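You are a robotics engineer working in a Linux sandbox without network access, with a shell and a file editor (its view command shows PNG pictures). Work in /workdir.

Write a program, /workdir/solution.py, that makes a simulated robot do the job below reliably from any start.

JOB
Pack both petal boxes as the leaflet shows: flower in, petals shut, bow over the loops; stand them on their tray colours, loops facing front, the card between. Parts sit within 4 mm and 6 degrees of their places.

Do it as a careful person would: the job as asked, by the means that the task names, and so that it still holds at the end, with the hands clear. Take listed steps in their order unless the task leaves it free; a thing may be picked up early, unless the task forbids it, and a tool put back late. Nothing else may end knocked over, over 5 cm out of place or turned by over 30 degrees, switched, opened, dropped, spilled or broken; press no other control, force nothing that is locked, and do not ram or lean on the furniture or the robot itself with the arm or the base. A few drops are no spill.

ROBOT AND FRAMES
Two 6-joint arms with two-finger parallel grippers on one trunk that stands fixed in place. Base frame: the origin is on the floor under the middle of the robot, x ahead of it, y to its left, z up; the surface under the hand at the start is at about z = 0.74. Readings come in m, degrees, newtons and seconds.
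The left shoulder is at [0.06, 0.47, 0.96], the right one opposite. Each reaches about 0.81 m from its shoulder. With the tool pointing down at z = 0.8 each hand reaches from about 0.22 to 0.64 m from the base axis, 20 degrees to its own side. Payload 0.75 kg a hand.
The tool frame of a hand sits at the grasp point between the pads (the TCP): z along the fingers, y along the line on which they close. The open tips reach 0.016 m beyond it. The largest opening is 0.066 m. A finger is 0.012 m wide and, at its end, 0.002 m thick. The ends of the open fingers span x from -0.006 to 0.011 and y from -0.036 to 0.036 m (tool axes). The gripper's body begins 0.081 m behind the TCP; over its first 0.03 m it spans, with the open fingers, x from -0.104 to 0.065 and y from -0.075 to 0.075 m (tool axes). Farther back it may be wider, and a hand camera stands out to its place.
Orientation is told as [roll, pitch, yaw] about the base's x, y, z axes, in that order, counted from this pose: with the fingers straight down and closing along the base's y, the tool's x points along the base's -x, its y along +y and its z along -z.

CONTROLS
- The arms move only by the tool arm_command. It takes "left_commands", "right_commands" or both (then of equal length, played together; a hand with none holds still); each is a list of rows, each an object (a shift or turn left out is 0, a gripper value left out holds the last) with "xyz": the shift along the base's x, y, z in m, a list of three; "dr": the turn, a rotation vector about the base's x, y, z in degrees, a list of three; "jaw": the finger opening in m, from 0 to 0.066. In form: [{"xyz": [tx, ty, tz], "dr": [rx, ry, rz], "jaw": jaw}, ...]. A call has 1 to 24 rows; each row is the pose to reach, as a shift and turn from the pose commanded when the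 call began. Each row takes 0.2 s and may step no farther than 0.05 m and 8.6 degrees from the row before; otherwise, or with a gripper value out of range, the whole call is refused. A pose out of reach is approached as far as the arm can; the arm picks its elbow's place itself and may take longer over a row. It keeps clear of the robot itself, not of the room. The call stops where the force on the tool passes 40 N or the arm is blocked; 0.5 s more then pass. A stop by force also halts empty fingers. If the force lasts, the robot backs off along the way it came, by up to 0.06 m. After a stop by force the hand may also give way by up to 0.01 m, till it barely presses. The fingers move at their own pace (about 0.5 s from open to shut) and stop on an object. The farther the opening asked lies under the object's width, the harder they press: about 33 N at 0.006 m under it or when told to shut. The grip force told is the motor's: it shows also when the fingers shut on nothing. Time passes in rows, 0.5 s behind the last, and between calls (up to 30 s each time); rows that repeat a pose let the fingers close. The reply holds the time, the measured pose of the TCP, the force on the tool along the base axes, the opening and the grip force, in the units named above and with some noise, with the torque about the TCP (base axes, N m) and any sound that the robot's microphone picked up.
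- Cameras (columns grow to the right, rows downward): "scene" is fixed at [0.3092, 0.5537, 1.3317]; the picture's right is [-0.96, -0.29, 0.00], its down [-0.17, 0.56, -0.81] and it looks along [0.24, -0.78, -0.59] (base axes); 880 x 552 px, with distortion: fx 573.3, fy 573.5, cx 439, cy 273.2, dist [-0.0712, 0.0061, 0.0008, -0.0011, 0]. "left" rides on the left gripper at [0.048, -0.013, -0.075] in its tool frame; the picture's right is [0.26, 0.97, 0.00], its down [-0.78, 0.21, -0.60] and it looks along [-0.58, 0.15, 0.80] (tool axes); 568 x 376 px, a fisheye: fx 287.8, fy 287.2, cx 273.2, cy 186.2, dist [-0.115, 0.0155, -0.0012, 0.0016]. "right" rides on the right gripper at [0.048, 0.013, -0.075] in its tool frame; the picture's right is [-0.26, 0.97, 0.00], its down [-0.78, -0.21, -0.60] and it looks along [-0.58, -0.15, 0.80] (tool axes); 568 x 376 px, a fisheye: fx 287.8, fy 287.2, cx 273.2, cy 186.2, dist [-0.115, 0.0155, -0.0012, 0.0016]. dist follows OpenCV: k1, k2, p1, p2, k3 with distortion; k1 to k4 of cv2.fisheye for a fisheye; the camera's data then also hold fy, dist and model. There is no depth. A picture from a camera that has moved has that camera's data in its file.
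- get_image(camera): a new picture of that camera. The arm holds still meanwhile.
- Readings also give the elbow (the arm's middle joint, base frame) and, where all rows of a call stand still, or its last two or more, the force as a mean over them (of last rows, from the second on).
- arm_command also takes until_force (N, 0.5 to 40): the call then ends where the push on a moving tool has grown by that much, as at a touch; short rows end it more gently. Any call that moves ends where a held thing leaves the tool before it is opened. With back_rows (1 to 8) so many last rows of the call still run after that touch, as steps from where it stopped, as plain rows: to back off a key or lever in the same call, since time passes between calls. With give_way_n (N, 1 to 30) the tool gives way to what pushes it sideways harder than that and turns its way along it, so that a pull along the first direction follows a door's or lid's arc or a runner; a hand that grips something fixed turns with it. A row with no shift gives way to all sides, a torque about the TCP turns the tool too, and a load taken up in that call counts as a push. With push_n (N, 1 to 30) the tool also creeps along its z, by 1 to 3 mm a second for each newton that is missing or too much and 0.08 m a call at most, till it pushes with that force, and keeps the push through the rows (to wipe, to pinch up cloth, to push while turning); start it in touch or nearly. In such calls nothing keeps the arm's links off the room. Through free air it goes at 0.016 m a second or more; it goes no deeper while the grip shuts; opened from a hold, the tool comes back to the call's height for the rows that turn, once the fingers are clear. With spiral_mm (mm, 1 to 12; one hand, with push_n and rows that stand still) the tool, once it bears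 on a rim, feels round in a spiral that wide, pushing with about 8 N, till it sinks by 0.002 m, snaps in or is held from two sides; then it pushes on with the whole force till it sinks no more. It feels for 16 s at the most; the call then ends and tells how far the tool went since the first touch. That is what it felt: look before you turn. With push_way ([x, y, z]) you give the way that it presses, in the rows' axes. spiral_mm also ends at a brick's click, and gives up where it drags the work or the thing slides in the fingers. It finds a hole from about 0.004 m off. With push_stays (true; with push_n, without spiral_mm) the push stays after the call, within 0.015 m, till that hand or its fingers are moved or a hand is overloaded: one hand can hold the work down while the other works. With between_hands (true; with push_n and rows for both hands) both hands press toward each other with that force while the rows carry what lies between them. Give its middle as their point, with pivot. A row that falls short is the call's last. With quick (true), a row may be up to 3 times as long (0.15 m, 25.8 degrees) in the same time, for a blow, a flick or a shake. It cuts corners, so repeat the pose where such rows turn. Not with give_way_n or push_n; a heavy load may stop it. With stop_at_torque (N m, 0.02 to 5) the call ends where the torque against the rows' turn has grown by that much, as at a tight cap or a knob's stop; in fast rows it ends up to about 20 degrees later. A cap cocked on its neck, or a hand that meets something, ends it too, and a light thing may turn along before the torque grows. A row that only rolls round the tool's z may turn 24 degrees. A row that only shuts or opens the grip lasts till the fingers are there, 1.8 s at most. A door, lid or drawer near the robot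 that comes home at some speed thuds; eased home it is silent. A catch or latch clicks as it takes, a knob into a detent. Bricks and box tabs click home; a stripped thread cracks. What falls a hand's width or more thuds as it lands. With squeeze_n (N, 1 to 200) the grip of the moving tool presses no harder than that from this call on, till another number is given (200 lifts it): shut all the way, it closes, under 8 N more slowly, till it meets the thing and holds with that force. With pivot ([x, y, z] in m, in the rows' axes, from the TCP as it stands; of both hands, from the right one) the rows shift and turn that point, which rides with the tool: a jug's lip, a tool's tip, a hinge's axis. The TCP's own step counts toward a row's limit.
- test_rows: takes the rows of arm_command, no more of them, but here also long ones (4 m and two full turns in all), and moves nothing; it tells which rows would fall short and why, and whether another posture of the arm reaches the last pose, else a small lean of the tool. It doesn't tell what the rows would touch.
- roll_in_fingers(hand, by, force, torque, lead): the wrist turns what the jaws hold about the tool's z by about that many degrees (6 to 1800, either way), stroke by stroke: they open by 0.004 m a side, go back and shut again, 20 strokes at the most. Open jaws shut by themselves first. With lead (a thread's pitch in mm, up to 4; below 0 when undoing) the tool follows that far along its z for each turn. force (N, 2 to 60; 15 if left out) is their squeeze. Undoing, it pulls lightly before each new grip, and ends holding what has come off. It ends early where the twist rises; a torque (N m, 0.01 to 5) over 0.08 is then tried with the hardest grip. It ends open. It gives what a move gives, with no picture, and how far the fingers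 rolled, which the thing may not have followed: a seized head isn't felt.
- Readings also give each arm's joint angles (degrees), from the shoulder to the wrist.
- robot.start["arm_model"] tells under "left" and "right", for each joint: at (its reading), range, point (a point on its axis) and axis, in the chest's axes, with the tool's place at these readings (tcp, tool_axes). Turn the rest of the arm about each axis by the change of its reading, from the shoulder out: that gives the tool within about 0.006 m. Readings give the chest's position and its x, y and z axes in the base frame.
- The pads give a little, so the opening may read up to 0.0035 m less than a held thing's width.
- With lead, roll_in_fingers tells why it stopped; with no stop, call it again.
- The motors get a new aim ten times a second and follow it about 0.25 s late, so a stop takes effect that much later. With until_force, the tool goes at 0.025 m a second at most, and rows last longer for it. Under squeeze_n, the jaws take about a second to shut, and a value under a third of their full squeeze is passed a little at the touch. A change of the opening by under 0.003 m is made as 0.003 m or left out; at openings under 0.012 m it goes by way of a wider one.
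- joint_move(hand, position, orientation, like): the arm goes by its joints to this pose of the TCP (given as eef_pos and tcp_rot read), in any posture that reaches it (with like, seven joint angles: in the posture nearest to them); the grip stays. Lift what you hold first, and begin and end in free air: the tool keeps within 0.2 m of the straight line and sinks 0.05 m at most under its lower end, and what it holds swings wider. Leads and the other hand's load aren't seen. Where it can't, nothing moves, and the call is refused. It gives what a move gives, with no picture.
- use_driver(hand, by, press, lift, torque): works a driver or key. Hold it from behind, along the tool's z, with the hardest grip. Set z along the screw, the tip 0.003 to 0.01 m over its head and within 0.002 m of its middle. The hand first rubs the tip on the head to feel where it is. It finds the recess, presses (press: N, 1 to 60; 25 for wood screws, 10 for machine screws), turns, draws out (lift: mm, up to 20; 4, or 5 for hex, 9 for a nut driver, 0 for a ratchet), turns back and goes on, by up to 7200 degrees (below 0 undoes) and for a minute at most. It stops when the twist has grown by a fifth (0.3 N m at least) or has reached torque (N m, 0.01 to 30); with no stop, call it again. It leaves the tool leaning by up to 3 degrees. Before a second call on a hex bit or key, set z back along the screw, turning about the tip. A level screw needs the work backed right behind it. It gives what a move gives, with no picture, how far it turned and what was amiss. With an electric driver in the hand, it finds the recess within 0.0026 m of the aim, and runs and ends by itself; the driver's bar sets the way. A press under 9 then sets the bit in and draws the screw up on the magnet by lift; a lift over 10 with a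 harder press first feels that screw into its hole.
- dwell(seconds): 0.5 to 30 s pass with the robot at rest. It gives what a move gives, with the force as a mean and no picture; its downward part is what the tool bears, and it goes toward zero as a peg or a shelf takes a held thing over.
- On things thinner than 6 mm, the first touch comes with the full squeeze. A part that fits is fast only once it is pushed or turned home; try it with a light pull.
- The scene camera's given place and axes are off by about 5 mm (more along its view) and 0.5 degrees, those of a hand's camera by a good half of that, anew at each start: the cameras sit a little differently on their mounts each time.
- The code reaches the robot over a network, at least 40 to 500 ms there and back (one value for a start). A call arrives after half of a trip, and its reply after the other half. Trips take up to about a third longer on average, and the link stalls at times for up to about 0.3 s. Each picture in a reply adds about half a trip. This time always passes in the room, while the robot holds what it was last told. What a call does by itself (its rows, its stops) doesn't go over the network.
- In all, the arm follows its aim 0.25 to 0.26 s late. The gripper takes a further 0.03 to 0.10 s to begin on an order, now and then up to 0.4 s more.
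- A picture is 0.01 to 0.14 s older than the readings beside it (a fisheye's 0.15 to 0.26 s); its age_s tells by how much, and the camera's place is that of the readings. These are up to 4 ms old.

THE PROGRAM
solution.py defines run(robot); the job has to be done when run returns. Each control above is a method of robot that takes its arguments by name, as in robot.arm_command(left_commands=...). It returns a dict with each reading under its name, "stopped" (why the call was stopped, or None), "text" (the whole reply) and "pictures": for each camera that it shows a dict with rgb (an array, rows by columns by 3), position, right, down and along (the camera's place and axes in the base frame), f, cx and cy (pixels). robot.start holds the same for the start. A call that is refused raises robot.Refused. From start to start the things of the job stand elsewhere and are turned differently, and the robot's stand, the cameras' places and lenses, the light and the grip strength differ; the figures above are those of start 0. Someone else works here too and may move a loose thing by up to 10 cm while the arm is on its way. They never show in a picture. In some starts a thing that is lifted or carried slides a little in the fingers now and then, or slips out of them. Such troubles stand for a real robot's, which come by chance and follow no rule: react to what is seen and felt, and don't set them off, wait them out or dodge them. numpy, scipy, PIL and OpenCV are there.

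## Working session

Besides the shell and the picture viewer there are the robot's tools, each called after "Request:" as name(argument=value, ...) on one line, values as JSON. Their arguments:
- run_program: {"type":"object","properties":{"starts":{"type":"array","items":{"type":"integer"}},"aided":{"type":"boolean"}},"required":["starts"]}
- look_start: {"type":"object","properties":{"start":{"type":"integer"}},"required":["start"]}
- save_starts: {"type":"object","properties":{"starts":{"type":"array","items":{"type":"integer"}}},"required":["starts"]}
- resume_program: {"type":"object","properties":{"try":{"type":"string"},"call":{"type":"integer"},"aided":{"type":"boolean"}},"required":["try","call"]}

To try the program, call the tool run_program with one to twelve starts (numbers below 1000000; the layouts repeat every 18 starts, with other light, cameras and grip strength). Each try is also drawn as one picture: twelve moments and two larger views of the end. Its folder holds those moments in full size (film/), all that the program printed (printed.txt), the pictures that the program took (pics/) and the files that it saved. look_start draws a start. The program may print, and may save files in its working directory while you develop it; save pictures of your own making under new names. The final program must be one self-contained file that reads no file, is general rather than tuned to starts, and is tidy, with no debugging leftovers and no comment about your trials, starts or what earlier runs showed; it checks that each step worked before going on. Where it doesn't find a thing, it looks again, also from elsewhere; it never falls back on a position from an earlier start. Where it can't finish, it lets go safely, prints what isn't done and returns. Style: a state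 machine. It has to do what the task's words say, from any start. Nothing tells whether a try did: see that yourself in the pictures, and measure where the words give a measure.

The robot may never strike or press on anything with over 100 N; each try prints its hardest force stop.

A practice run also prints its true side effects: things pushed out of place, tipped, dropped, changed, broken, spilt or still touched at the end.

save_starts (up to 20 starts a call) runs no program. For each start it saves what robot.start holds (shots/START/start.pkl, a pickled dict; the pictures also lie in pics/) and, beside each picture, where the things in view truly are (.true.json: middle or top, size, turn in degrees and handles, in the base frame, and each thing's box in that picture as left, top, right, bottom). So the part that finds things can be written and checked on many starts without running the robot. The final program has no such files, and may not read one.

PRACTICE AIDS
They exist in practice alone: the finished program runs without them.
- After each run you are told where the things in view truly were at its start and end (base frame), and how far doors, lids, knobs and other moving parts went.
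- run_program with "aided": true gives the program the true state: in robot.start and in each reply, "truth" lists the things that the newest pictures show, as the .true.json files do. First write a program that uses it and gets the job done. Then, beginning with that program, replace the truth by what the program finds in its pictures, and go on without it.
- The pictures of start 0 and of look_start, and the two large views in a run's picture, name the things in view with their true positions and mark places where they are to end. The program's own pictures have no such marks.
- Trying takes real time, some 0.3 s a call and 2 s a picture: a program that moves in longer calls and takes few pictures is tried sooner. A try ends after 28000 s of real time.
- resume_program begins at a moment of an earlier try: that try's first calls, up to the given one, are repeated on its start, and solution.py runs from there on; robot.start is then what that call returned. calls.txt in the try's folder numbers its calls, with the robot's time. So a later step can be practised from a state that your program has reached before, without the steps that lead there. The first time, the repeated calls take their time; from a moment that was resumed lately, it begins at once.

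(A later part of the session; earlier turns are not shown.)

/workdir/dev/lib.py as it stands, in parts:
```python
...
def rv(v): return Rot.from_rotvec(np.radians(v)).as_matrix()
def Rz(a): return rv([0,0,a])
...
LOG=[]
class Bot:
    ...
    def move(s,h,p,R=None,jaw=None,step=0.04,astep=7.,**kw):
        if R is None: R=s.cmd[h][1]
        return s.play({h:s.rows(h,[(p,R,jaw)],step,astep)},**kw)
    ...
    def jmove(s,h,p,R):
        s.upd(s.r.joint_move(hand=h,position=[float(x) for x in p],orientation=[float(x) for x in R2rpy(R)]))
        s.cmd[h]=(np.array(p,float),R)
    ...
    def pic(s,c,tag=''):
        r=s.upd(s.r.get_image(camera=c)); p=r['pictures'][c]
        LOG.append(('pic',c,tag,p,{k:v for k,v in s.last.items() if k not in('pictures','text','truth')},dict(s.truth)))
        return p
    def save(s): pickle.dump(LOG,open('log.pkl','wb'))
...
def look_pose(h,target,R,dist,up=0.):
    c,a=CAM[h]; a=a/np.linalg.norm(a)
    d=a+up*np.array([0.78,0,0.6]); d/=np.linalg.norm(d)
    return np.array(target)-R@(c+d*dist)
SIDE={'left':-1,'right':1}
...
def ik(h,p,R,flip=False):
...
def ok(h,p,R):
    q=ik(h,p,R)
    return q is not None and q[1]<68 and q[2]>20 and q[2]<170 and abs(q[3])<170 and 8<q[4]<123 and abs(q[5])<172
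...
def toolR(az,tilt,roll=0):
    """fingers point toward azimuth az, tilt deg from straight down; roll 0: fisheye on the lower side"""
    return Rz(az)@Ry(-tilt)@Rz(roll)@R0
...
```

Request:
resume_program(try="004_start0", call=26, aided=true)

```text
start 0: the program crashed; ended at 52 s after 14 calls; force stops 0; side effects: favour green front is still touched; picture: runs/013_start0/film.png
truly, at the start (base frame, m): wooden favour tray middle [0.557, -0.152, 0.749], turned -61.0 degrees; green favour box middle [0.342, 0.002, 0.74], turned -27.0 degrees; yellow wax rose middle [0.522, 0.126, 0.755], turned 118.0 degrees; ribbon bow middle [0.312, 0.101, 0.746], turned 142.0 degrees; pink favour box middle [0.367, -0.254, 0.74], turned -5.0 degrees; purple wax peony middle [0.341, -0.43, 0.75], turned 173.0 degrees; ribbon bow middle [0.454, -0.451, 0.746], turned 91.0 degrees; greeting card middle [0.631, -0.399, 0.773], turned -58.0 degrees; green box left petal middle [0.365, 0.047, 0.752], turned to 72.0 degrees (shut 0.0, open 70.0); green box front loop petal middle [0.292, 0.028, 0.757], turned to 72.0 degrees (shut 0.0, open 70.0); green box back loop petal middle [0.393, -0.024, 0.757], turned to 72.0 degrees (shut 0.0, open 70.0); green box right petal middle [0.319, -0.043, 0.752], turned to 72.0 degrees (shut 0.0, open 70.0); pink box right petal middle [0.363, -0.304, 0.752], turned to 72.0 degrees (shut 0.0, open 70.0); pink box back loop petal middle [0.424, -0.259, 0.757], turned to 72.0 degrees (shut 0.0, open 70.0); pink box front loop petal middle [0.311, -0.249, 0.757], turned to 72.0 degrees (shut 0.0, open 70.0); pink box left petal middle [0.372, -0.204, 0.752], turned to 72.0 degrees (shut 0.0, open 70.0)
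truly, at the end (base frame, m): wooden favour tray middle [0.557, -0.152, 0.749], turned -61.0 degrees; green favour box middle [0.331, 0.012, 0.74], turned -11.0 degrees; yellow wax rose middle [0.322, 0.014, 0.756], turned 142.0 degrees; ribbon bow middle [0.312, 0.101, 0.746], turned 142.0 degrees; pink favour box middle [0.367, -0.254, 0.74], turned -5.0 degrees; purple wax peony middle [0.341, -0.43, 0.75], turned 173.0 degrees; greeting card middle [0.631, -0.399, 0.773], turned -58.0 degrees; green box front loop petal middle [0.309, 0.017, 0.774], turned to 3.1 degrees (shut 0.0, open 70.0); green box left petal middle [0.341, 0.061, 0.754], turned to 67.8 degrees (shut 0.0, open 70.0); green box back loop petal middle [0.385, 0.002, 0.761], turned to 64.7 degrees (shut 0.0, open 70.0); green box right petal middle [0.321, -0.038, 0.75], turned to 78.0 degrees (shut 0.0, open 70.0); pink box front loop petal middle [0.311, -0.249, 0.757], turned to 72.0 degrees (shut 0.0, open 70.0); pink box back loop petal middle [0.424, -0.259, 0.757], turned to 72.0 degrees (shut 0.0, open 70.0); pink box right petal middle [0.363, -0.304, 0.752], turned to 72.0 degrees (shut 0.0, open 70.0); favour box leaflet middle [0.795, -0.097, 0.873], turned -91.0 degrees
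truly, parts that move: green box left petal turns from 0 (shut) to 70 (open) degrees: 72 at the start, 14.4 to 73.7 on the way, 67.8 at the end; green box front loop petal turns from 0 (shut) to 70 (open) degrees: 72 at the start, 1.8 to 77.2 on the way, 3.1 at the end; green box back loop petal turns from 0 (shut) to 70 (open) degrees: 72 at the start, 3.7 to 72 on the way, 64.7 at the end; green box right petal turns from 0 (shut) to 70 (open) degrees: 72 at the start, 53.9 to 78 on the way, 78 at the end; pink box right petal turns from 0 (shut) to 70 (open) degrees: 72 at the start, 72 to 72 on the way, 72 at the end; pink box back loop petal turns from 0 (shut) to 70 (open) degrees: 72 at the start, 72 to 72 on the way, 72 at the end; pink box front loop petal turns from 0 (shut) to 70 (open) degrees: 72 at the start, 72 to 72 on the way, 72 at the end; pink box left petal turns from 0 (shut) to 70 (open) degrees: 72 at the start, 72 to 72.5 on the way, 72.5 at the end
 box [0.345, -0.001, 0.74] -27.0 0 petals [72.4, 72.4, 71.2, 71.2] fl [0.343, 0.002, 0.756] t 39.2
 box [0.345, -0.001, 0.74] -27.0 0 petals [72.4, 72.4, 71.2, 71.2] fl [0.343, 0.002, 0.756] t 40.9
 box [0.345, -0.005, 0.74] -29.0 1 petals [73.7, 70.4, 74.2, 63.1] fl [0.344, -0.001, 0.756] t 42.3
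 box [0.348, -0.004, 0.741] -23.0 2 petals [68.9, 68.8, 77.2, 63.1] fl [0.347, -0.001, 0.756] t 43.8
55 box [0.346, -0.001, 0.746] -19.0 10 petals [64.8, 54.1, 67.4, 63.1] fl [0.343, 0.0, 0.761] t 45.1
40 box [0.329, 0.013, 0.74] -10.0 0 petals [14.4, 53.9, 19.4, 3.7] fl [0.32, 0.015, 0.756] t 46.7
25 box [0.329, 0.013, 0.74] -10.0 0 petals [63.2, 77.5, 4.8, 51.4] fl [0.319, 0.014, 0.756] t 48.7
14 box [0.33, 0.012, 0.74] -11.0 0 petals [67.5, 77.8, 1.8, 63.3] fl [0.321, 0.014, 0.756] t 49.9
 box [0.331, 0.012, 0.74] -11.0 0 petals [67.8, 78.0, 3.1, 64.6] fl [0.322, 0.014, 0.756] t 51.7
Traceback (most recent call last):
  File "solution.py", line 150, in run
    to({h:(X[h][0],0.038,X[h][1]) for h in P}); st(b,'green',''); assert max(max(v) for v in a.values())<60
                                                                         ^^^^^^^^^^^^^^^^^^^^^^^^^^^^^^^^^^
AssertionError
```

```bash
cd /workdir
cat > dev/e9.py <<'EOF'
def run(robot):
    b=Bot(robot); T=b.truth; rng=np.random.default_rng(1)
    b.jmove('left',[0.3,0.25,1.0],toolR(-30,0)); b.jmove('right',[0.3,-0.25,1.0],toolR(30,0))
    b.pic('left'); b.pic('right')
    for h,col in (('left','green'),('right','pink')):
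        g=np.array(T[col+' favour box']['centre']); s=SIDE[h]
        base=np.degrees(np.arctan2(g[1]+0.47*s,g[0]-0.06)); k=0
        while k<14:
            az=base+rng.uniform(-70,70); R=toolR(az,rng.uniform(-20,35))@Rz(rng.uniform(-25,25))
            if k%4==3: R=toolR(base+rng.uniform(-60,60),rng.uniform(15,45),rng.choice([-1,1])*rng.uniform(60,110))
            p=look_pose(h,g+[0,0,0.02],R,rng.uniform(0.2,0.27),0.12)
            q=ik(h,p,R)
            if not ok(h,p,R) or p[2]<0.845 or q[1]>62 or q[2]<35 or q[4]<20 or q[4]>115 or abs(q[3])>110 or abs(q[5])>150 or (p-0.2*R[:,2])[0]<0.22: continue
            k+=1
            b.jmove(h,p,R); LOG.append(('move',{k:v for k,v in b.last.items() if k!='pictures'},dict(b.cmd)))
            for sc,step in ((0.012,0.006),(0.005,0.003),(0.003,0.01)):
                b.move(h,b.cmd[h][0]+rng.normal(size=3)*sc*[1,1,0.7]+[0,0,sc*0.3],rv(rng.normal(size=3)*sc*150)@b.cmd[h][1],step=step)
            b.pic(h,col)
        b.jmove(h,[0.3,-0.3*s,1.0],toolR(30*s,0))
    b.save()
EOF
cat dev/lib.py dev/e9.py > solution.py
```

```text
(no output)
```

Request:
run_program(starts=[0,5,7], aided=true)

```text
start 0: the program ran to its end; ended at 187 s after 146 calls; force stops 0; side effects: none; picture: runs/014_start0/film.png
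truly, at the start (base frame, m): wooden favour tray middle [0.557, -0.152, 0.749], turned -61.0 degrees; green favour box middle [0.342, 0.002, 0.74], turned -27.0 degrees; yellow wax rose middle [0.522, 0.126, 0.755], turned 118.0 degrees; ribbon bow middle [0.312, 0.101, 0.746], turned 142.0 degrees; pink favour box middle [0.367, -0.254, 0.74], turned -5.0 degrees; purple wax peony middle [0.341, -0.43, 0.75], turned 173.0 degrees; ribbon bow middle [0.454, -0.451, 0.746], turned 91.0 degrees; greeting card middle [0.631, -0.399, 0.773], turned -58.0 degrees; green box left petal middle [0.365, 0.047, 0.752], turned to 72.0 degrees (shut 0.0, open 70.0); green box front loop petal middle [0.292, 0.028, 0.757], turned to 72.0 degrees (shut 0.0, open 70.0); green box back loop petal middle [0.393, -0.024, 0.757], turned to 72.0 degrees (shut 0.0, open 70.0); green box right petal middle [0.319, -0.043, 0.752], turned to 72.0 degrees (shut 0.0, open 70.0); pink box right petal middle [0.363, -0.304, 0.752], turned to 72.0 degrees (shut 0.0, open 70.0); pink box back loop petal middle [0.424, -0.259, 0.757], turned to 72.0 degrees (shut 0.0, open 70.0); pink box front loop petal middle [0.311, -0.249, 0.757], turned to 72.0 degrees (shut 0.0, open 70.0); pink box left petal middle [0.372, -0.204, 0.752], turned to 72.0 degrees (shut 0.0, open 70.0)
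truly, at the end (base frame, m): wooden favour tray middle [0.557, -0.152, 0.749], turned -61.0 degrees; green favour box middle [0.342, 0.002, 0.74], turned -27.0 degrees; yellow wax rose middle [0.522, 0.126, 0.755], turned 118.0 degrees; ribbon bow middle [0.312, 0.101, 0.746], turned 142.0 degrees; pink favour box middle [0.367, -0.254, 0.74], turned -5.0 degrees; purple wax peony middle [0.341, -0.43, 0.75], turned 173.0 degrees; ribbon bow middle [0.454, -0.451, 0.746], turned 91.0 degrees; greeting card middle [0.631, -0.399, 0.773], turned -58.0 degrees; pink box front loop petal middle [0.311, -0.249, 0.757], turned to 72.0 degrees (shut 0.0, open 70.0); pink box right petal middle [0.363, -0.304, 0.752], turned to 72.0 degrees (shut 0.0, open 70.0); pink box back loop petal middle [0.424, -0.259, 0.757], turned to 72.0 degrees (shut 0.0, open 70.0); pink box left petal middle [0.372, -0.204, 0.752], turned to 72.0 degrees (shut 0.0, open 70.0); green box right petal middle [0.319, -0.043, 0.752], turned to 72.0 degrees (shut 0.0, open 70.0); green box left petal middle [0.365, 0.047, 0.752], turned to 72.0 degrees (shut 0.0, open 70.0); green box front loop petal middle [0.292, 0.028, 0.757], turned to 72.0 degrees (shut 0.0, open 70.0); green box back loop petal middle [0.393, -0.024, 0.757], turned to 72.0 degrees (shut 0.0, open 70.0)
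truly, parts that move: green box left petal turns from 0 (shut) to 70 (open) degrees: 72 at the start, 72 to 72 on the way, 72 at the end; green box front loop petal turns from 0 (shut) to 70 (open) degrees: 72 at the start, 72 to 72 on the way, 72 at the end; green box back loop petal turns from 0 (shut) to 70 (open) degrees: 72 at the start, 72 to 72 on the way, 72 at the end; green box right petal turns from 0 (shut) to 70 (open) degrees: 72 at the start, 72 to 72 on the way, 72 at the end; pink box right petal turns from 0 (shut) to 70 (open) degrees: 72 at the start, 72 to 72 on the way, 72 at the end; pink box back loop petal turns from 0 (shut) to 70 (open) degrees: 72 at the start, 72 to 72 on the way, 72 at the end; pink box front loop petal turns from 0 (shut) to 70 (open) degrees: 72 at the start, 72 to 72 on the way, 72 at the end; pink box left petal turns from 0 (shut) to 70 (open) degrees: 72 at the start, 72 to 72 on the way, 72 at the end

start 5: the program ran to its end; ended at 151 s after 146 calls; force stops 0; side effects: none; picture: runs/014_start5/film.png
truly, at the start (base frame, m): wooden favour tray middle [0.487, -0.017, 0.749], turned -86.0 degrees; green favour box middle [0.302, 0.021, 0.74], turned -6.0 degrees; yellow wax rose middle [0.399, 0.183, 0.755], turned -36.0 degrees; ribbon bow middle [0.537, 0.184, 0.746], turned 5.0 degrees; pink favour box middle [0.362, -0.145, 0.74], turned -160.0 degrees; purple wax peony middle [0.271, -0.295, 0.75], turned 83.0 degrees; ribbon bow middle [0.37, -0.247, 0.746], turned 8.0 degrees; greeting card middle [0.479, -0.275, 0.773], turned -95.0 degrees; green box left petal middle [0.307, 0.072, 0.752], turned to 72.2 degrees (shut 0.0, open 70.0); pink box left petal middle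 [0.38, -0.193, 0.752], turned to 72.2 degrees (shut 0.0, open 70.0); green box back loop petal middle [0.359, 0.016, 0.757], turned to 72.1 degrees (shut 0.0, open 70.0); pink box back loop petal middle [0.309, -0.165, 0.757], turned to 72.1 degrees (shut 0.0, open 70.0); card holder middle [0.479, -0.275, 0.75], turned -95.0 degrees; green box front loop petal middle [0.246, 0.027, 0.757], turned to 72.1 degrees (shut 0.0, open 70.0); pink box front loop petal middle [0.416, -0.126, 0.757], turned to 72.1 degrees (shut 0.0, open 70.0); green box right petal middle [0.297, -0.029, 0.752], turned to 72.2 degrees (shut 0.0, open 70.0)
truly, at the end (base frame, m): wooden favour tray middle [0.487, -0.017, 0.749], turned -86.0 degrees; green favour box middle [0.302, 0.021, 0.74], turned -6.0 degrees; yellow wax rose middle [0.399, 0.183, 0.755], turned -36.0 degrees; ribbon bow middle [0.537, 0.184, 0.746], turned 5.0 degrees; pink favour box middle [0.362, -0.145, 0.74], turned -160.0 degrees; purple wax peony middle [0.271, -0.295, 0.75], turned 83.0 degrees; ribbon bow middle [0.37, -0.247, 0.746], turned 8.0 degrees; greeting card middle [0.479, -0.275, 0.773], turned -95.0 degrees; pink box back loop petal middle [0.309, -0.165, 0.757], turned to 72.1 degrees (shut 0.0, open 70.0); pink box left petal middle [0.38, -0.193, 0.752], turned to 72.2 degrees (shut 0.0, open 70.0); card holder middle [0.479, -0.275, 0.75], turned -95.0 degrees; pink box front loop petal middle [0.416, -0.126, 0.757], turned to 72.1 degrees (shut 0.0, open 70.0); pink box right petal middle [0.345, -0.098, 0.752], turned to 72.2 degrees (shut 0.0, open 70.0); green box left petal middle [0.307, 0.072, 0.752], turned to 72.2 degrees (shut 0.0, open 70.0); green box right petal middle [0.297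, -0.029, 0.752], turned to 72.2 degrees (shut 0.0, open 70.0); green box front loop petal middle [0.246, 0.027, 0.757], turned to 72.1 degrees (shut 0.0, open 70.0)
truly, parts that move: green box left petal turns from 0 (shut) to 70 (open) degrees: 72.2 at the start, 72.2 to 72.2 on the way, 72.2 at the end; pink box left petal turns from 0 (shut) to 70 (open) degrees: 72.2 at the start, 72.2 to 72.2 on the way, 72.2 at the end; green box back loop petal turns from 0 (shut) to 70 (open) degrees: 72.1 at the start, 72.1 to 72.1 on the way, 72.1 at the end; pink box back loop petal turns from 0 (shut) to 70 (open) degrees: 72.1 at the start, 72.1 to 72.1 on the way, 72.1 at the end; green box front loop petal turns from 0 (shut) to 70 (open) degrees: 72.1 at the start, 72.1 to 72.1 on the way, 72.1 at the end; pink box front loop petal turns from 0 (shut) to 70 (open) degrees: 72.1 at the start, 72.1 to 72.1 on the way, 72.1 at the end; green box right petal turns from 0 (shut) to 70 (open) degrees: 72.2 at the start, 72.2 to 72.2 on the way, 72.2 at the end; pink box right petal turns from 0 (shut) to 70 (open) degrees: 72.2 at the start, 72.2 to 72.2 on the way, 72.2 at the end

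start 7: the program ran to its end; ended at 156 s after 146 calls; force stops 0; side effects: none; picture: runs/014_start7/film.png
truly, at the start (base frame, m): wooden favour tray middle [0.502, -0.042, 0.749], turned -91.0 degrees; green favour box middle [0.397, 0.125, 0.74], turned -49.0 degrees; yellow wax rose middle [0.494, 0.175, 0.755], turned -58.0 degrees; ribbon bow middle [0.323, 0.31, 0.746], turned -149.0 degrees; pink favour box middle [0.311, -0.132, 0.74], turned 62.0 degrees; purple wax peony middle [0.399, -0.394, 0.75], turned 167.0 degrees; ribbon bow middle [0.406, -0.037, 0.746], turned 106.0 degrees; greeting card middle [0.491, -0.292, 0.773], turned -113.0 degrees; green box front loop petal middle [0.36, 0.167, 0.757], turned to 72.1 degrees (shut 0.0, open 70.0); green box right petal middle [0.36, 0.091, 0.752], turned to 72.2 degrees (shut 0.0, open 70.0); pink box back loop petal middle [0.338, -0.082, 0.757], turned to 72.1 degrees (shut 0.0, open 70.0); green box back loop petal middle [0.435, 0.082, 0.757], turned to 72.1 degrees (shut 0.0, open 70.0); green box left petal middle [0.435, 0.158, 0.752], turned to 72.2 degrees (shut 0.0, open 70.0); pink box right petal middle [0.355, -0.156, 0.752], turned to 72.2 degrees (shut 0.0, open 70.0); pink box front loop petal middle [0.284, -0.182, 0.757], turned to 72.1 degrees (shut 0.0, open 70.0); pink box left petal middle [0.266, -0.108, 0.752], turned to 72.2 degrees (shut 0.0, open 70.0)
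truly, at the end (base frame, m): wooden favour tray middle [0.502, -0.042, 0.749], turned -91.0 degrees; green favour box middle [0.397, 0.125, 0.74], turned -49.0 degrees; yellow wax rose middle [0.494, 0.175, 0.755], turned -58.0 degrees; ribbon bow middle [0.323, 0.31, 0.746], turned -149.0 degrees; pink favour box middle [0.311, -0.132, 0.74], turned 62.0 degrees; purple wax peony middle [0.399, -0.394, 0.75], turned 167.0 degrees; ribbon bow middle [0.406, -0.037, 0.746], turned 106.0 degrees; greeting card middle [0.491, -0.292, 0.773], turned -113.0 degrees; pink box front loop petal middle [0.284, -0.182, 0.757], turned to 72.1 degrees (shut 0.0, open 70.0); green box front loop petal middle [0.36, 0.167, 0.757], turned to 72.1 degrees (shut 0.0, open 70.0); pink box right petal middle [0.355, -0.156, 0.752], turned to 72.2 degrees (shut 0.0, open 70.0); card holder middle [0.491, -0.292, 0.75], turned -113.0 degrees; pink box left petal middle [0.266, -0.108, 0.752], turned to 72.2 degrees (shut 0.0, open 70.0); green box left petal middle [0.435, 0.158, 0.752], turned to 72.2 degrees (shut 0.0, open 70.0); pink box back loop petal middle [0.338, -0.082, 0.757], turned to 72.1 degrees (shut 0.0, open 70.0); green box right petal middle [0.36, 0.091, 0.752], turned to 72.2 degrees (shut 0.0, open 70.0)
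truly, parts that move: green box front loop petal turns from 0 (shut) to 70 (open) degrees: 72.1 at the start, 72.1 to 72.1 on the way, 72.1 at the end; green box right petal turns from 0 (shut) to 70 (open) degrees: 72.2 at the start, 72.2 to 72.2 on the way, 72.2 at the end; pink box back loop petal turns from 0 (shut) to 70 (open) degrees: 72.1 at the start, 72.1 to 72.1 on the way, 72.1 at the end; green box back loop petal turns from 0 (shut) to 70 (open) degrees: 72.1 at the start, 72.1 to 72.1 on the way, 72.1 at the end; green box left petal turns from 0 (shut) to 70 (open) degrees: 72.2 at the start, 72.2 to 72.2 on the way, 72.2 at the end; pink box right petal turns from 0 (shut) to 70 (open) degrees: 72.2 at the start, 72.2 to 72.2 on the way, 72.2 at the end; pink box front loop petal turns from 0 (shut) to 70 (open) degrees: 72.1 at the start, 72.1 to 72.1 on the way, 72.1 at the end; pink box left petal turns from 0 (shut) to 70 (open) degrees: 72.2 at the start, 72.2 to 72.2 on the way, 72.2 at the end
```

```bash
cd /workdir; ls -l --time-style=full-iso runs/01[4-6]*/{solution.py,log.pkl} | awk '{print $7,$9}' | cut -c1-8,19-
```

```text
00:51:53 runs/014_start0/log.pkl
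00:48:09 runs/014_start0/solution.py
00:51:33 runs/014_start5/log.pkl
00:48:09 runs/014_start5/solution.py
00:51:33 runs/014_start7/log.pkl
00:48:09 runs/014_start7/solution.py
```

```bash
cd /workdir; ls; ls runs; cat dev/lib.py
```

```text
dev
pics
runs
shots
solution.py
start0
tmp
002_start0
003_start0
004_start0
005_start0
006_start0
007_start0
008_start0
009_start0
010_start4
011_start0
012_start0
013_start0
014_start0
014_start5
014_start7
import numpy as np, pickle, time, os
from scipy.spatial.transform import Rotation as Rot
R0=np.diag([-1.,1,-1])
def rpy2R(rpy): return Rot.from_euler('xyz',rpy,degrees=True).as_matrix()@R0
def R2rpy(R): return Rot.from_matrix(R@R0).as_euler('xyz',degrees=True)
def rv(v): return Rot.from_rotvec(np.radians(v)).as_matrix()
def Rz(a): return rv([0,0,a])
def logR(R): return np.degrees(Rot.from_matrix(R).as_rotvec())
LOG=[]
class Bot:
    def __init__(s,robot):
        s.r=robot; s.last=robot.start; s.truth={}
        s.cmd={h:s.pose(h) for h in ('left','right')}
        s.upd(robot.start)
        LOG.append(('start',{k:v for k,v in robot.start.items() if k not in('pictures','text')}))
    def upd(s,r):
        if 'left_eef_pos' in r: s.last=r
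        seen={}
        for t in r.get('truth',[]):
            n=t['name']
            if n=='ribbon bow':
                ks=[k for k in s.truth if k.startswith('bow')]
                d=[np.linalg.norm(np.array(s.truth[k]['centre'])-t['centre']) for k in ks]
                if len(ks)==2 or (d and min(d)<0.01): n=ks[int(np.argmin(d))]
                else: n='bow%d'%len(ks)
            s.truth[n]=t
        return r
    def pose(s,h): return np.array(s.last[h+'_eef_pos']),rpy2R(s.last[h+'_tcp_rot'])
    def rows(s,h,wps,step=0.04,astep=7.):
        p0,Rc=s.cmd[h]; p,R=p0,Rc; out=[]
        for w in wps:
            pt,Rt=np.array(w[0],float),w[1]; jaw=w[2] if len(w)>2 else None
            d=logR(Rt@R.T); n=max(1,int(np.ceil(max(np.linalg.norm(pt-p)/step,np.linalg.norm(d)/astep))))
            for i in range(1,n+1): out.append((p+(pt-p)*i/n,rv(d*i/n)@R,jaw))
            p,R=pt,Rt
        return out
    def play(s,paths,**kw):
        n=max(len(v) for v in paths.values()); r=None
        for k in range(0,n,24):
            args={}; ends={}
            for h,v in paths.items():
                v=(v+[v[-1]]*(n-len(v)))[k:k+24]; p0,Rc=s.cmd[h]; rows=[]
                for p,R,j in v:
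                    row={'xyz':[float(x) for x in p-p0],'dr':[float(x) for x in logR(R@Rc.T)]}
                    if j is not None: row['jaw']=float(j)
                    rows.append(row)
                args[h+'_commands']=rows; ends[h]=v[-1][:2]
            r=s.upd(s.r.arm_command(**args,**kw))
            s.cmd.update(ends)
            LOG.append(('move',{k:v for k,v in r.items() if k!='pictures'},dict(s.cmd)))
            extra={k:v for k,v in r.items() if k not in s.r.start and 'allow a turn' not in k and 'mean force' not in k}
            if extra: print('  extra',extra)
            if r['stopped']:
                print('  stopped:',r['stopped'])
                for h in paths: s.cmd[h]=s.pose(h)
                break
        return r
    def move(s,h,p,R=None,jaw=None,step=0.04,astep=7.,**kw):
        if R is None: R=s.cmd[h][1]
        return s.play({h:s.rows(h,[(p,R,jaw)],step,astep)},**kw)
    def goto(s,h,p,R=None,jaw=None,tol=0.001,it=3,**kw):
        p=np.array(p,float)
        if R is None: R=s.cmd[h][1]
        s.move(h,p,R,jaw,**kw)
        for i in range(it):
            q,Q=s.pose(h); e=p-q
            if np.linalg.norm(e)<tol or np.linalg.norm(e)>0.04: break
            s.move(h,s.cmd[h][0]+e,R@Q.T@s.cmd[h][1])
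    def jmove(s,h,p,R):
        s.upd(s.r.joint_move(hand=h,position=[float(x) for x in p],orientation=[float(x) for x in R2rpy(R)]))
        s.cmd[h]=(np.array(p,float),R)
    def jaw(s,h,w,n=3,**kw):
        p,R=s.cmd[h]; return s.play({h:[(p,R,w)]*n},**kw)
    def dwell(s,t=0.5): return s.upd(s.r.dwell(seconds=t))
    def pic(s,c,tag=''):
        r=s.upd(s.r.get_image(camera=c)); p=r['pictures'][c]
        LOG.append(('pic',c,tag,p,{k:v for k,v in s.last.items() if k not in('pictures','text','truth')},dict(s.truth)))
        return p
    def save(s): pickle.dump(LOG,open('log.pkl','wb'))
CAM={'left':(np.array([0.048,-0.013,-0.075]),np.array([-0.58,0.15,0.80])),'right':(np.array([0.048,0.013,-0.075]),np.array([-0.58,-0.15,0.80]))}
def look_pose(h,target,R,dist,up=0.):
    c,a=CAM[h]; a=a/np.linalg.norm(a)
    d=a+up*np.array([0.78,0,0.6]); d/=np.linalg.norm(d)
    return np.array(target)-R@(c+d*dist)
SIDE={'left':-1,'right':1}
def Ry(a): return rv([0,a,0])
def ik(h,p,R,flip=False):
    s=SIDE[h]; W=np.asarray(p)-0.2*R[:,2]-np.array([0.06,-0.47*s,0.96])
    a=np.degrees(np.arctan2(W[1],W[0])); r=np.hypot(W[0],W[1]); d=np.hypot(r,W[2]); l1,l2=0.3059,0.3
    if d>=l1+l2: return None
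    e=np.degrees(np.arccos((d*d-l1*l1-l2*l2)/(2*l1*l2)))
    u=np.degrees(np.arctan2(r,W[2]))-np.degrees(np.arccos((d*d+l1*l1-l2*l2)/(2*l1*d)))
    q2=u-11.31; q4=e+11.31
    M=(Rz(a)@Ry(q2+q4)).T@R
    q5=np.degrees(np.arctan2(M[1,2],M[0,2])); q6=np.degrees(np.arccos(np.clip(M[2,2],-1,1))); q7=np.degrees(np.arctan2(M[2,1],-M[2,0]))
    return np.array([s*a,q2,q4,s*q5,q6,s*q7])
def ok(h,p,R):
    q=ik(h,p,R)
    return q is not None and q[1]<68 and q[2]>20 and q[2]<170 and abs(q[3])<170 and 8<q[4]<123 and abs(q[5])<172
def st(b,col,tag=''):
    T=b.truth; x=T[col+' favour box']
    print(tag,'box',x['centre'],x['yaw'],x['tilt'],'petals',[T[f'{col} box {n} petal']['now'] for n in ('left','right','front loop','back loop')],'fl',T['yellow wax rose' if col=='green' else 'purple wax peony']['centre'],'t',b.last['time_s'])
def toolR(az,tilt,roll=0):
    """fingers point toward azimuth az, tilt deg from straight down; roll 0: fisheye on the lower side"""
    return Rz(az)@Ry(-tilt)@Rz(roll)@R0
def both(b,tl,tr,step=0.04,**kw):
    paths={'left':b.rows('left',[tl],step),'right':b.rows('right',[tr],step)}
    return b.play(paths,**kw)
def goto2(b,tl,tr,it=2,step=0.04):
    both(b,tl,tr,step)
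    for i in range(it):
        t=[]
        for h,w in (('left',tl),('right',tr)):
            q,Q=b.pose(h); t.append((b.cmd[h][0]+w[0]-q,w[1]@Q.T@b.cmd[h][1]))
        both(b,*t)
def tip(b,h):
    p,R=b.pose(h); return p+0.016*R[:,2]
```

```bash
cd /workdir; cat dev/e9.py; cat dev/geo.py; cat dev/sheet.py; cat dev/fitbox.py
```

```text
def run(robot):
    b=Bot(robot); T=b.truth; rng=np.random.default_rng(1)
    b.jmove('left',[0.3,0.25,1.0],toolR(-30,0)); b.jmove('right',[0.3,-0.25,1.0],toolR(30,0))
    b.pic('left'); b.pic('right')
    for h,col in (('left','green'),('right','pink')):
        g=np.array(T[col+' favour box']['centre']); s=SIDE[h]
        base=np.degrees(np.arctan2(g[1]+0.47*s,g[0]-0.06)); k=0
        while k<14:
            az=base+rng.uniform(-70,70); R=toolR(az,rng.uniform(-20,35))@Rz(rng.uniform(-25,25))
            if k%4==3: R=toolR(base+rng.uniform(-60,60),rng.uniform(15,45),rng.choice([-1,1])*rng.uniform(60,110))
            p=look_pose(h,g+[0,0,0.02],R,rng.uniform(0.2,0.27),0.12)
            q=ik(h,p,R)
            if not ok(h,p,R) or p[2]<0.845 or q[1]>62 or q[2]<35 or q[4]<20 or q[4]>115 or abs(q[3])>110 or abs(q[5])>150 or (p-0.2*R[:,2])[0]<0.22: continue
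            k+=1
            b.jmove(h,p,R); LOG.append(('move',{k:v for k,v in b.last.items() if k!='pictures'},dict(b.cmd)))
            for sc,step in ((0.012,0.006),(0.005,0.003),(0.003,0.01)):
                b.move(h,b.cmd[h][0]+rng.normal(size=3)*sc*[1,1,0.7]+[0,0,sc*0.3],rv(rng.normal(size=3)*sc*150)@b.cmd[h][1],step=step)
            b.pic(h,col)
        b.jmove(h,[0.3,-0.3*s,1.0],toolR(30*s,0))
    b.save()
import numpy as np, cv2, pickle, glob
from scipy.spatial.transform import Rotation as Rot
from scipy.spatial import cKDTree
from scipy.optimize import least_squares
from scipy.interpolate import CubicSpline, PchipInterpolator
R0=np.diag([-1.,1,-1])
def rpy2R(rpy): return Rot.from_euler('xyz',rpy,degrees=True).as_matrix()@R0
def R2rpy(R): return Rot.from_matrix(R@R0).as_euler('xyz',degrees=True)
def rv(v): return Rot.from_rotvec(np.radians(v)).as_matrix()
def Rz(a): return rv([0,0,a])
def logR(R): return np.degrees(Rot.from_matrix(R).as_rotvec())
def ortho(M):
    u,s,v=np.linalg.svd(M); return u@v
def campose(p): return np.array(p['position'],float),ortho(np.array([p['right'],p['down'],p['along']]).T)
def projc(p,X):
    d=p['dist']
    if p['model']=='fisheye':
        r=np.hypot(X[...,0],X[...,1])+1e-12; t=np.arctan2(r,X[...,2]); t2=t*t
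        s=t*(1+t2*(d[0]+t2*(d[1]+t2*(d[2]+t2*d[3]))))/r
        x,y=X[...,0]*s,X[...,1]*s
    else:
        a,b=X[...,0]/X[...,2],X[...,1]/X[...,2]; r2=a*a+b*b; k=1+r2*(d[0]+r2*(d[1]+r2*d[4]))
        x=a*k+2*d[2]*a*b+d[3]*(r2+2*a*a); y=b*k+d[2]*(r2+2*b*b)+2*d[3]*a*b
    return np.stack([p['f']*x+p['cx'],p['fy']*y+p['cy']],-1)
def proj(p,X,pose=None):
    c,R=pose if pose is not None else campose(p)
    return projc(p,(np.asarray(X)-c)@R)
def raysc(p,uv):
    uv=np.asarray(uv,float); x=(uv[...,0]-p['cx'])/p['f']; y=(uv[...,1]-p['cy'])/p['fy']; d=p['dist']
    if p['model']=='fisheye':
        td=np.hypot(x,y)+1e-12; t=td.copy()
        for _ in range(12):
            t2=t*t; t=td/(1+t2*(d[0]+t2*(d[1]+t2*(d[2]+t2*d[3]))))
        return np.stack([x/td*np.sin(t),y/td*np.sin(t),np.cos(t)],-1)
    a,b=x.copy(),y.copy()
    for _ in range(8):
        r2=a*a+b*b; k=1+r2*(d[0]+r2*(d[1]+r2*d[4]))
        a,b=(x-2*d[2]*a*b-d[3]*(r2+2*a*a))/k,(y-d[2]*(r2+2*b*b)-2*d[3]*a*b)/k
    v=np.stack([a,b,np.ones_like(a)],-1); return v/np.linalg.norm(v,axis=-1,keepdims=True)
def load(n,start=None):
    run=glob.glob(f'/workdir/runs/{n:03d}_*')[0]
    return pickle.load(open(run+'/log.pkl','rb'))
def pics(n): return [e for e in load(n) if e[0]=='pic']
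import sys,cv2,pickle,numpy as np,glob
def sheet(ims,cols,fn,scale=1.0):
    h=max(i.shape[0] for i in ims); w=max(i.shape[1] for i in ims)
    rows=(len(ims)+cols-1)//cols
    g=np.zeros((rows*h,cols*w,3),np.uint8)
    for k,i in enumerate(ims):
        g[k//cols*h:k//cols*h+i.shape[0],k%cols*w:k%cols*w+i.shape[1]]=i
    if scale!=1: g=cv2.resize(g,None,fx=scale,fy=scale,interpolation=cv2.INTER_CUBIC if scale>1 else cv2.INTER_AREA)
    cv2.imwrite(fn,g)
if __name__=='__main__':
    run=glob.glob(f'runs/{int(sys.argv[1]):03d}_*')[0]
    L=[e for e in pickle.load(open(run+'/log.pkl','rb')) if e[0]=='pic']
    idx=eval(sys.argv[2]); cols=int(sys.argv[3]); sc=float(sys.argv[4]) if len(sys.argv)>4 else 1
    ims=[]
    for i in idx:
        if i>=len(L): break
        im=np.ascontiguousarray(L[i][3]['rgb'][:,:,::-1])
        if len(sys.argv)>5:
            x0,y0,x1,y1=eval(sys.argv[5]); im=np.ascontiguousarray(im[y0:y1,x0:x1])
        cv2.putText(im,f'{i} {L[i][2]}',(3,14),0,0.5,(0,255,255),1); ims.append(im)
    sheet(ims,cols,'tmp/s.png',sc); print(len(L))
from geo import *
from sheet import sheet
L=pics(3); views=[0,1,2,3,4,5,6,8,9]
def contour(p):
    im=p['rgb'].astype(np.float32); R,G,B=im[...,0],im[...,1],im[...,2]
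    g=G-R*1.0
    U=4
    gu=cv2.resize(cv2.GaussianBlur(g,(0,0),0.6),None,fx=U,fy=U,interpolation=cv2.INTER_CUBIC)
    iu=cv2.resize(im,None,fx=U,fy=U,interpolation=cv2.INTER_CUBIC)
    m=((gu>-8)&(iu[...,1]>100)&(iu[...,2]>0.6*iu[...,1])&(iu[...,2]<0.95*iu[...,1])).astype(np.uint8)
    n,lab,st,_=cv2.connectedComponentsWithStats(m)
    k=lab[150*U,273*U]; m=(lab==k).astype(np.uint8)
    cs,_=cv2.findContours(m,cv2.RETR_LIST,cv2.CHAIN_APPROX_NONE)
    P=np.vstack([c[:,0] for c in cs if len(c)>40])[::5]
    dark=cv2.dilate((iu.max(2)<75).astype(np.uint8),np.ones((25,25),np.uint8))
    P=P[dark[P[:,1],P[:,0]]==0]
    return (P+0.5)/U-0.5
C=[contour(L[i][3]) for i in views]
# shut-frame knots (inward u, height z, half width w), mm
zs_side=np.array([0,.15,.3,.45,.6,.75,.88,.96,1.]); zs_loop=np.array([0,.15,.3,.45,.6,.75,.88,1.])
x0=np.r_[56, [0.5,1.5,3,6,10,14,17,18],[27,27,27,26,24,20,14,8,2], 62,[0.5,2,5,9,15,21,27],[27,27,26,24,20,15,9,4], 27,73,12.5,7.5]
def unpack(x):
    return dict(hs=x[0],us=np.r_[0,x[1:9]],ws=x[9:18],hl=x[18],ul=np.r_[0,x[19:26]],wl=x[26:34],ru=x[34],rz=x[35],ro=x[36],ri=x[37])
def outline(x,ang=72):
    d=unpack(x); out=[]; t=np.linspace(0,1,160); a=np.radians(ang)
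    for k in range(4):
        if k%2: u=np.interp(t,zs_side,d['us']) if 0 else CubicSpline(zs_side,d['us'])(t); z=t*d['hs']; w=PchipInterpolator(zs_side,d['ws'])(t)
        else: u=CubicSpline(zs_loop,d['ul'])(t); z=t*d['hl']; w=PchipInterpolator(zs_loop,d['wl'])(t)
        e=np.linspace(-1,1,20)
        U=np.r_[u,u,np.full(20,u[-1])];Z=np.r_[z,z,np.full(20,z[-1])];W=np.r_[w,-w,e*w[-1]]
        if k%2==0:
            th=np.linspace(0,2*np.pi,200)
            for r in (d['ro'],d['ri']): U=np.r_[U,np.full(200,d['ru'])];Z=np.r_[Z,d['rz']+r*np.cos(th)];W=np.r_[W,r*np.sin(th)]
        r=28-U*np.cos(a)+Z*np.sin(a); h=0.7+U*np.sin(a)+Z*np.cos(a)
        out.append(np.c_[r,W,h]@Rz(90*k).T)
    return np.vstack(out)/1000@Rz(-27).T+[0.342,0.002,0.74]
def pose(i,v):
    c,R=campose(L[i][3]); return c+v[:3]/1000,rv(v[3:])@R

def corr(z):
    X=outline(z[:38]); out=[]
    for i,v,P in zip(views,z[38:].reshape(-1,6),C):
        uv=proj(L[i][3],X,pose(i,v)); T=np.gradient(uv,axis=0); T/=np.linalg.norm(T,axis=1,keepdims=True)+1e-9
        d,j=cKDTree(uv).query(P); out.append((j,T[j]))
    return out
def res(z,cs=None):
    if cs is None: cs=corr(z)
    x=z[:38]; vs=z[38:].reshape(-1,6); X=outline(x); out=[]
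    for i,v,P,(j,T) in zip(views,vs,C,cs):
        e=P-proj(L[i][3],X[j],pose(i,v)); out.append(e[:,0]*T[:,1]-e[:,1]*T[:,0])
    return np.concatenate(out)
def reg(z):
    d=unpack(z[:38])
    return np.r_[np.diff(np.diff(d['us'])/np.diff(zs_side),2)*0.2,np.diff(np.diff(d['ul'])/np.diff(zs_loop),2)*0.2,z[38:]*0.05,(z[:38]-x0)*0.05]
x0[0]=51;x0[1:9]=[0,0.5,2,4,7,12,15,17];x0[9:18]=[27,27,27,26,24,20,15,9,4];x0[18]=61;x0[19:26]=[0,1,3,7,13,20,27]
z=np.r_[x0,np.tile([-5,-4,0,1.3,-2.5,0],len(views))]
for it,sc in enumerate([4,4,3,3,2,2,2,1.5,1.5,1,1,1,1,.7,.7,.7,.5,.5,.5,.5,.5,.5,.5,.5]):
    cs=corr(z); r=res(z,cs); w=1/np.sqrt(1+(r/sc)**2)**2
    f=lambda z:np.r_[res(z,cs)*w,reg(z)]; f0=f(z)
    J=np.array([(f(z+1e-3*e)-f0)/1e-3 for e in np.eye(len(z))]).T
    z=z-np.linalg.solve(J.T@J+np.diag(np.r_[np.full(38,1e5 if it<3 else 3),np.full(len(z)-38,1)]),J.T@f0)
print(np.median(abs(res(z))))
np.set_printoptions(precision=2,suppress=True,linewidth=200)
print(unpack(z[:38])); ims=[]
for i,vv,P in zip(views,z[38:].reshape(-1,6),C):
    p=L[i][3]; c,R=campose(p); c2,R2=pose(i,vv); tcp=np.array(L[i][4]['left_eef_pos'])
    print(i,'cam d',vv[:3],'rot',vv[3:],'tcp d',(c2+R2@R.T@(tcp-c)-tcp)*1000,L[i][4]['left_joint angles'])
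    im=cv2.resize(p['rgb'][:,:,::-1],None,fx=2,fy=2,interpolation=cv2.INTER_CUBIC)
    for u in proj(p,outline(z[:38]),(c2,R2))[::3]: cv2.circle(im,(int(u[0]*2+1),int(u[1]*2+1)),0,(0,0,255),-1)
    ims.append(im[30:690,230:880])
sheet([ims[k] for k in (1,2,5,6)],2,'/workdir/tmp/s.png',0.9); np.save('/workdir/tmp/boxz.npy',z)
```

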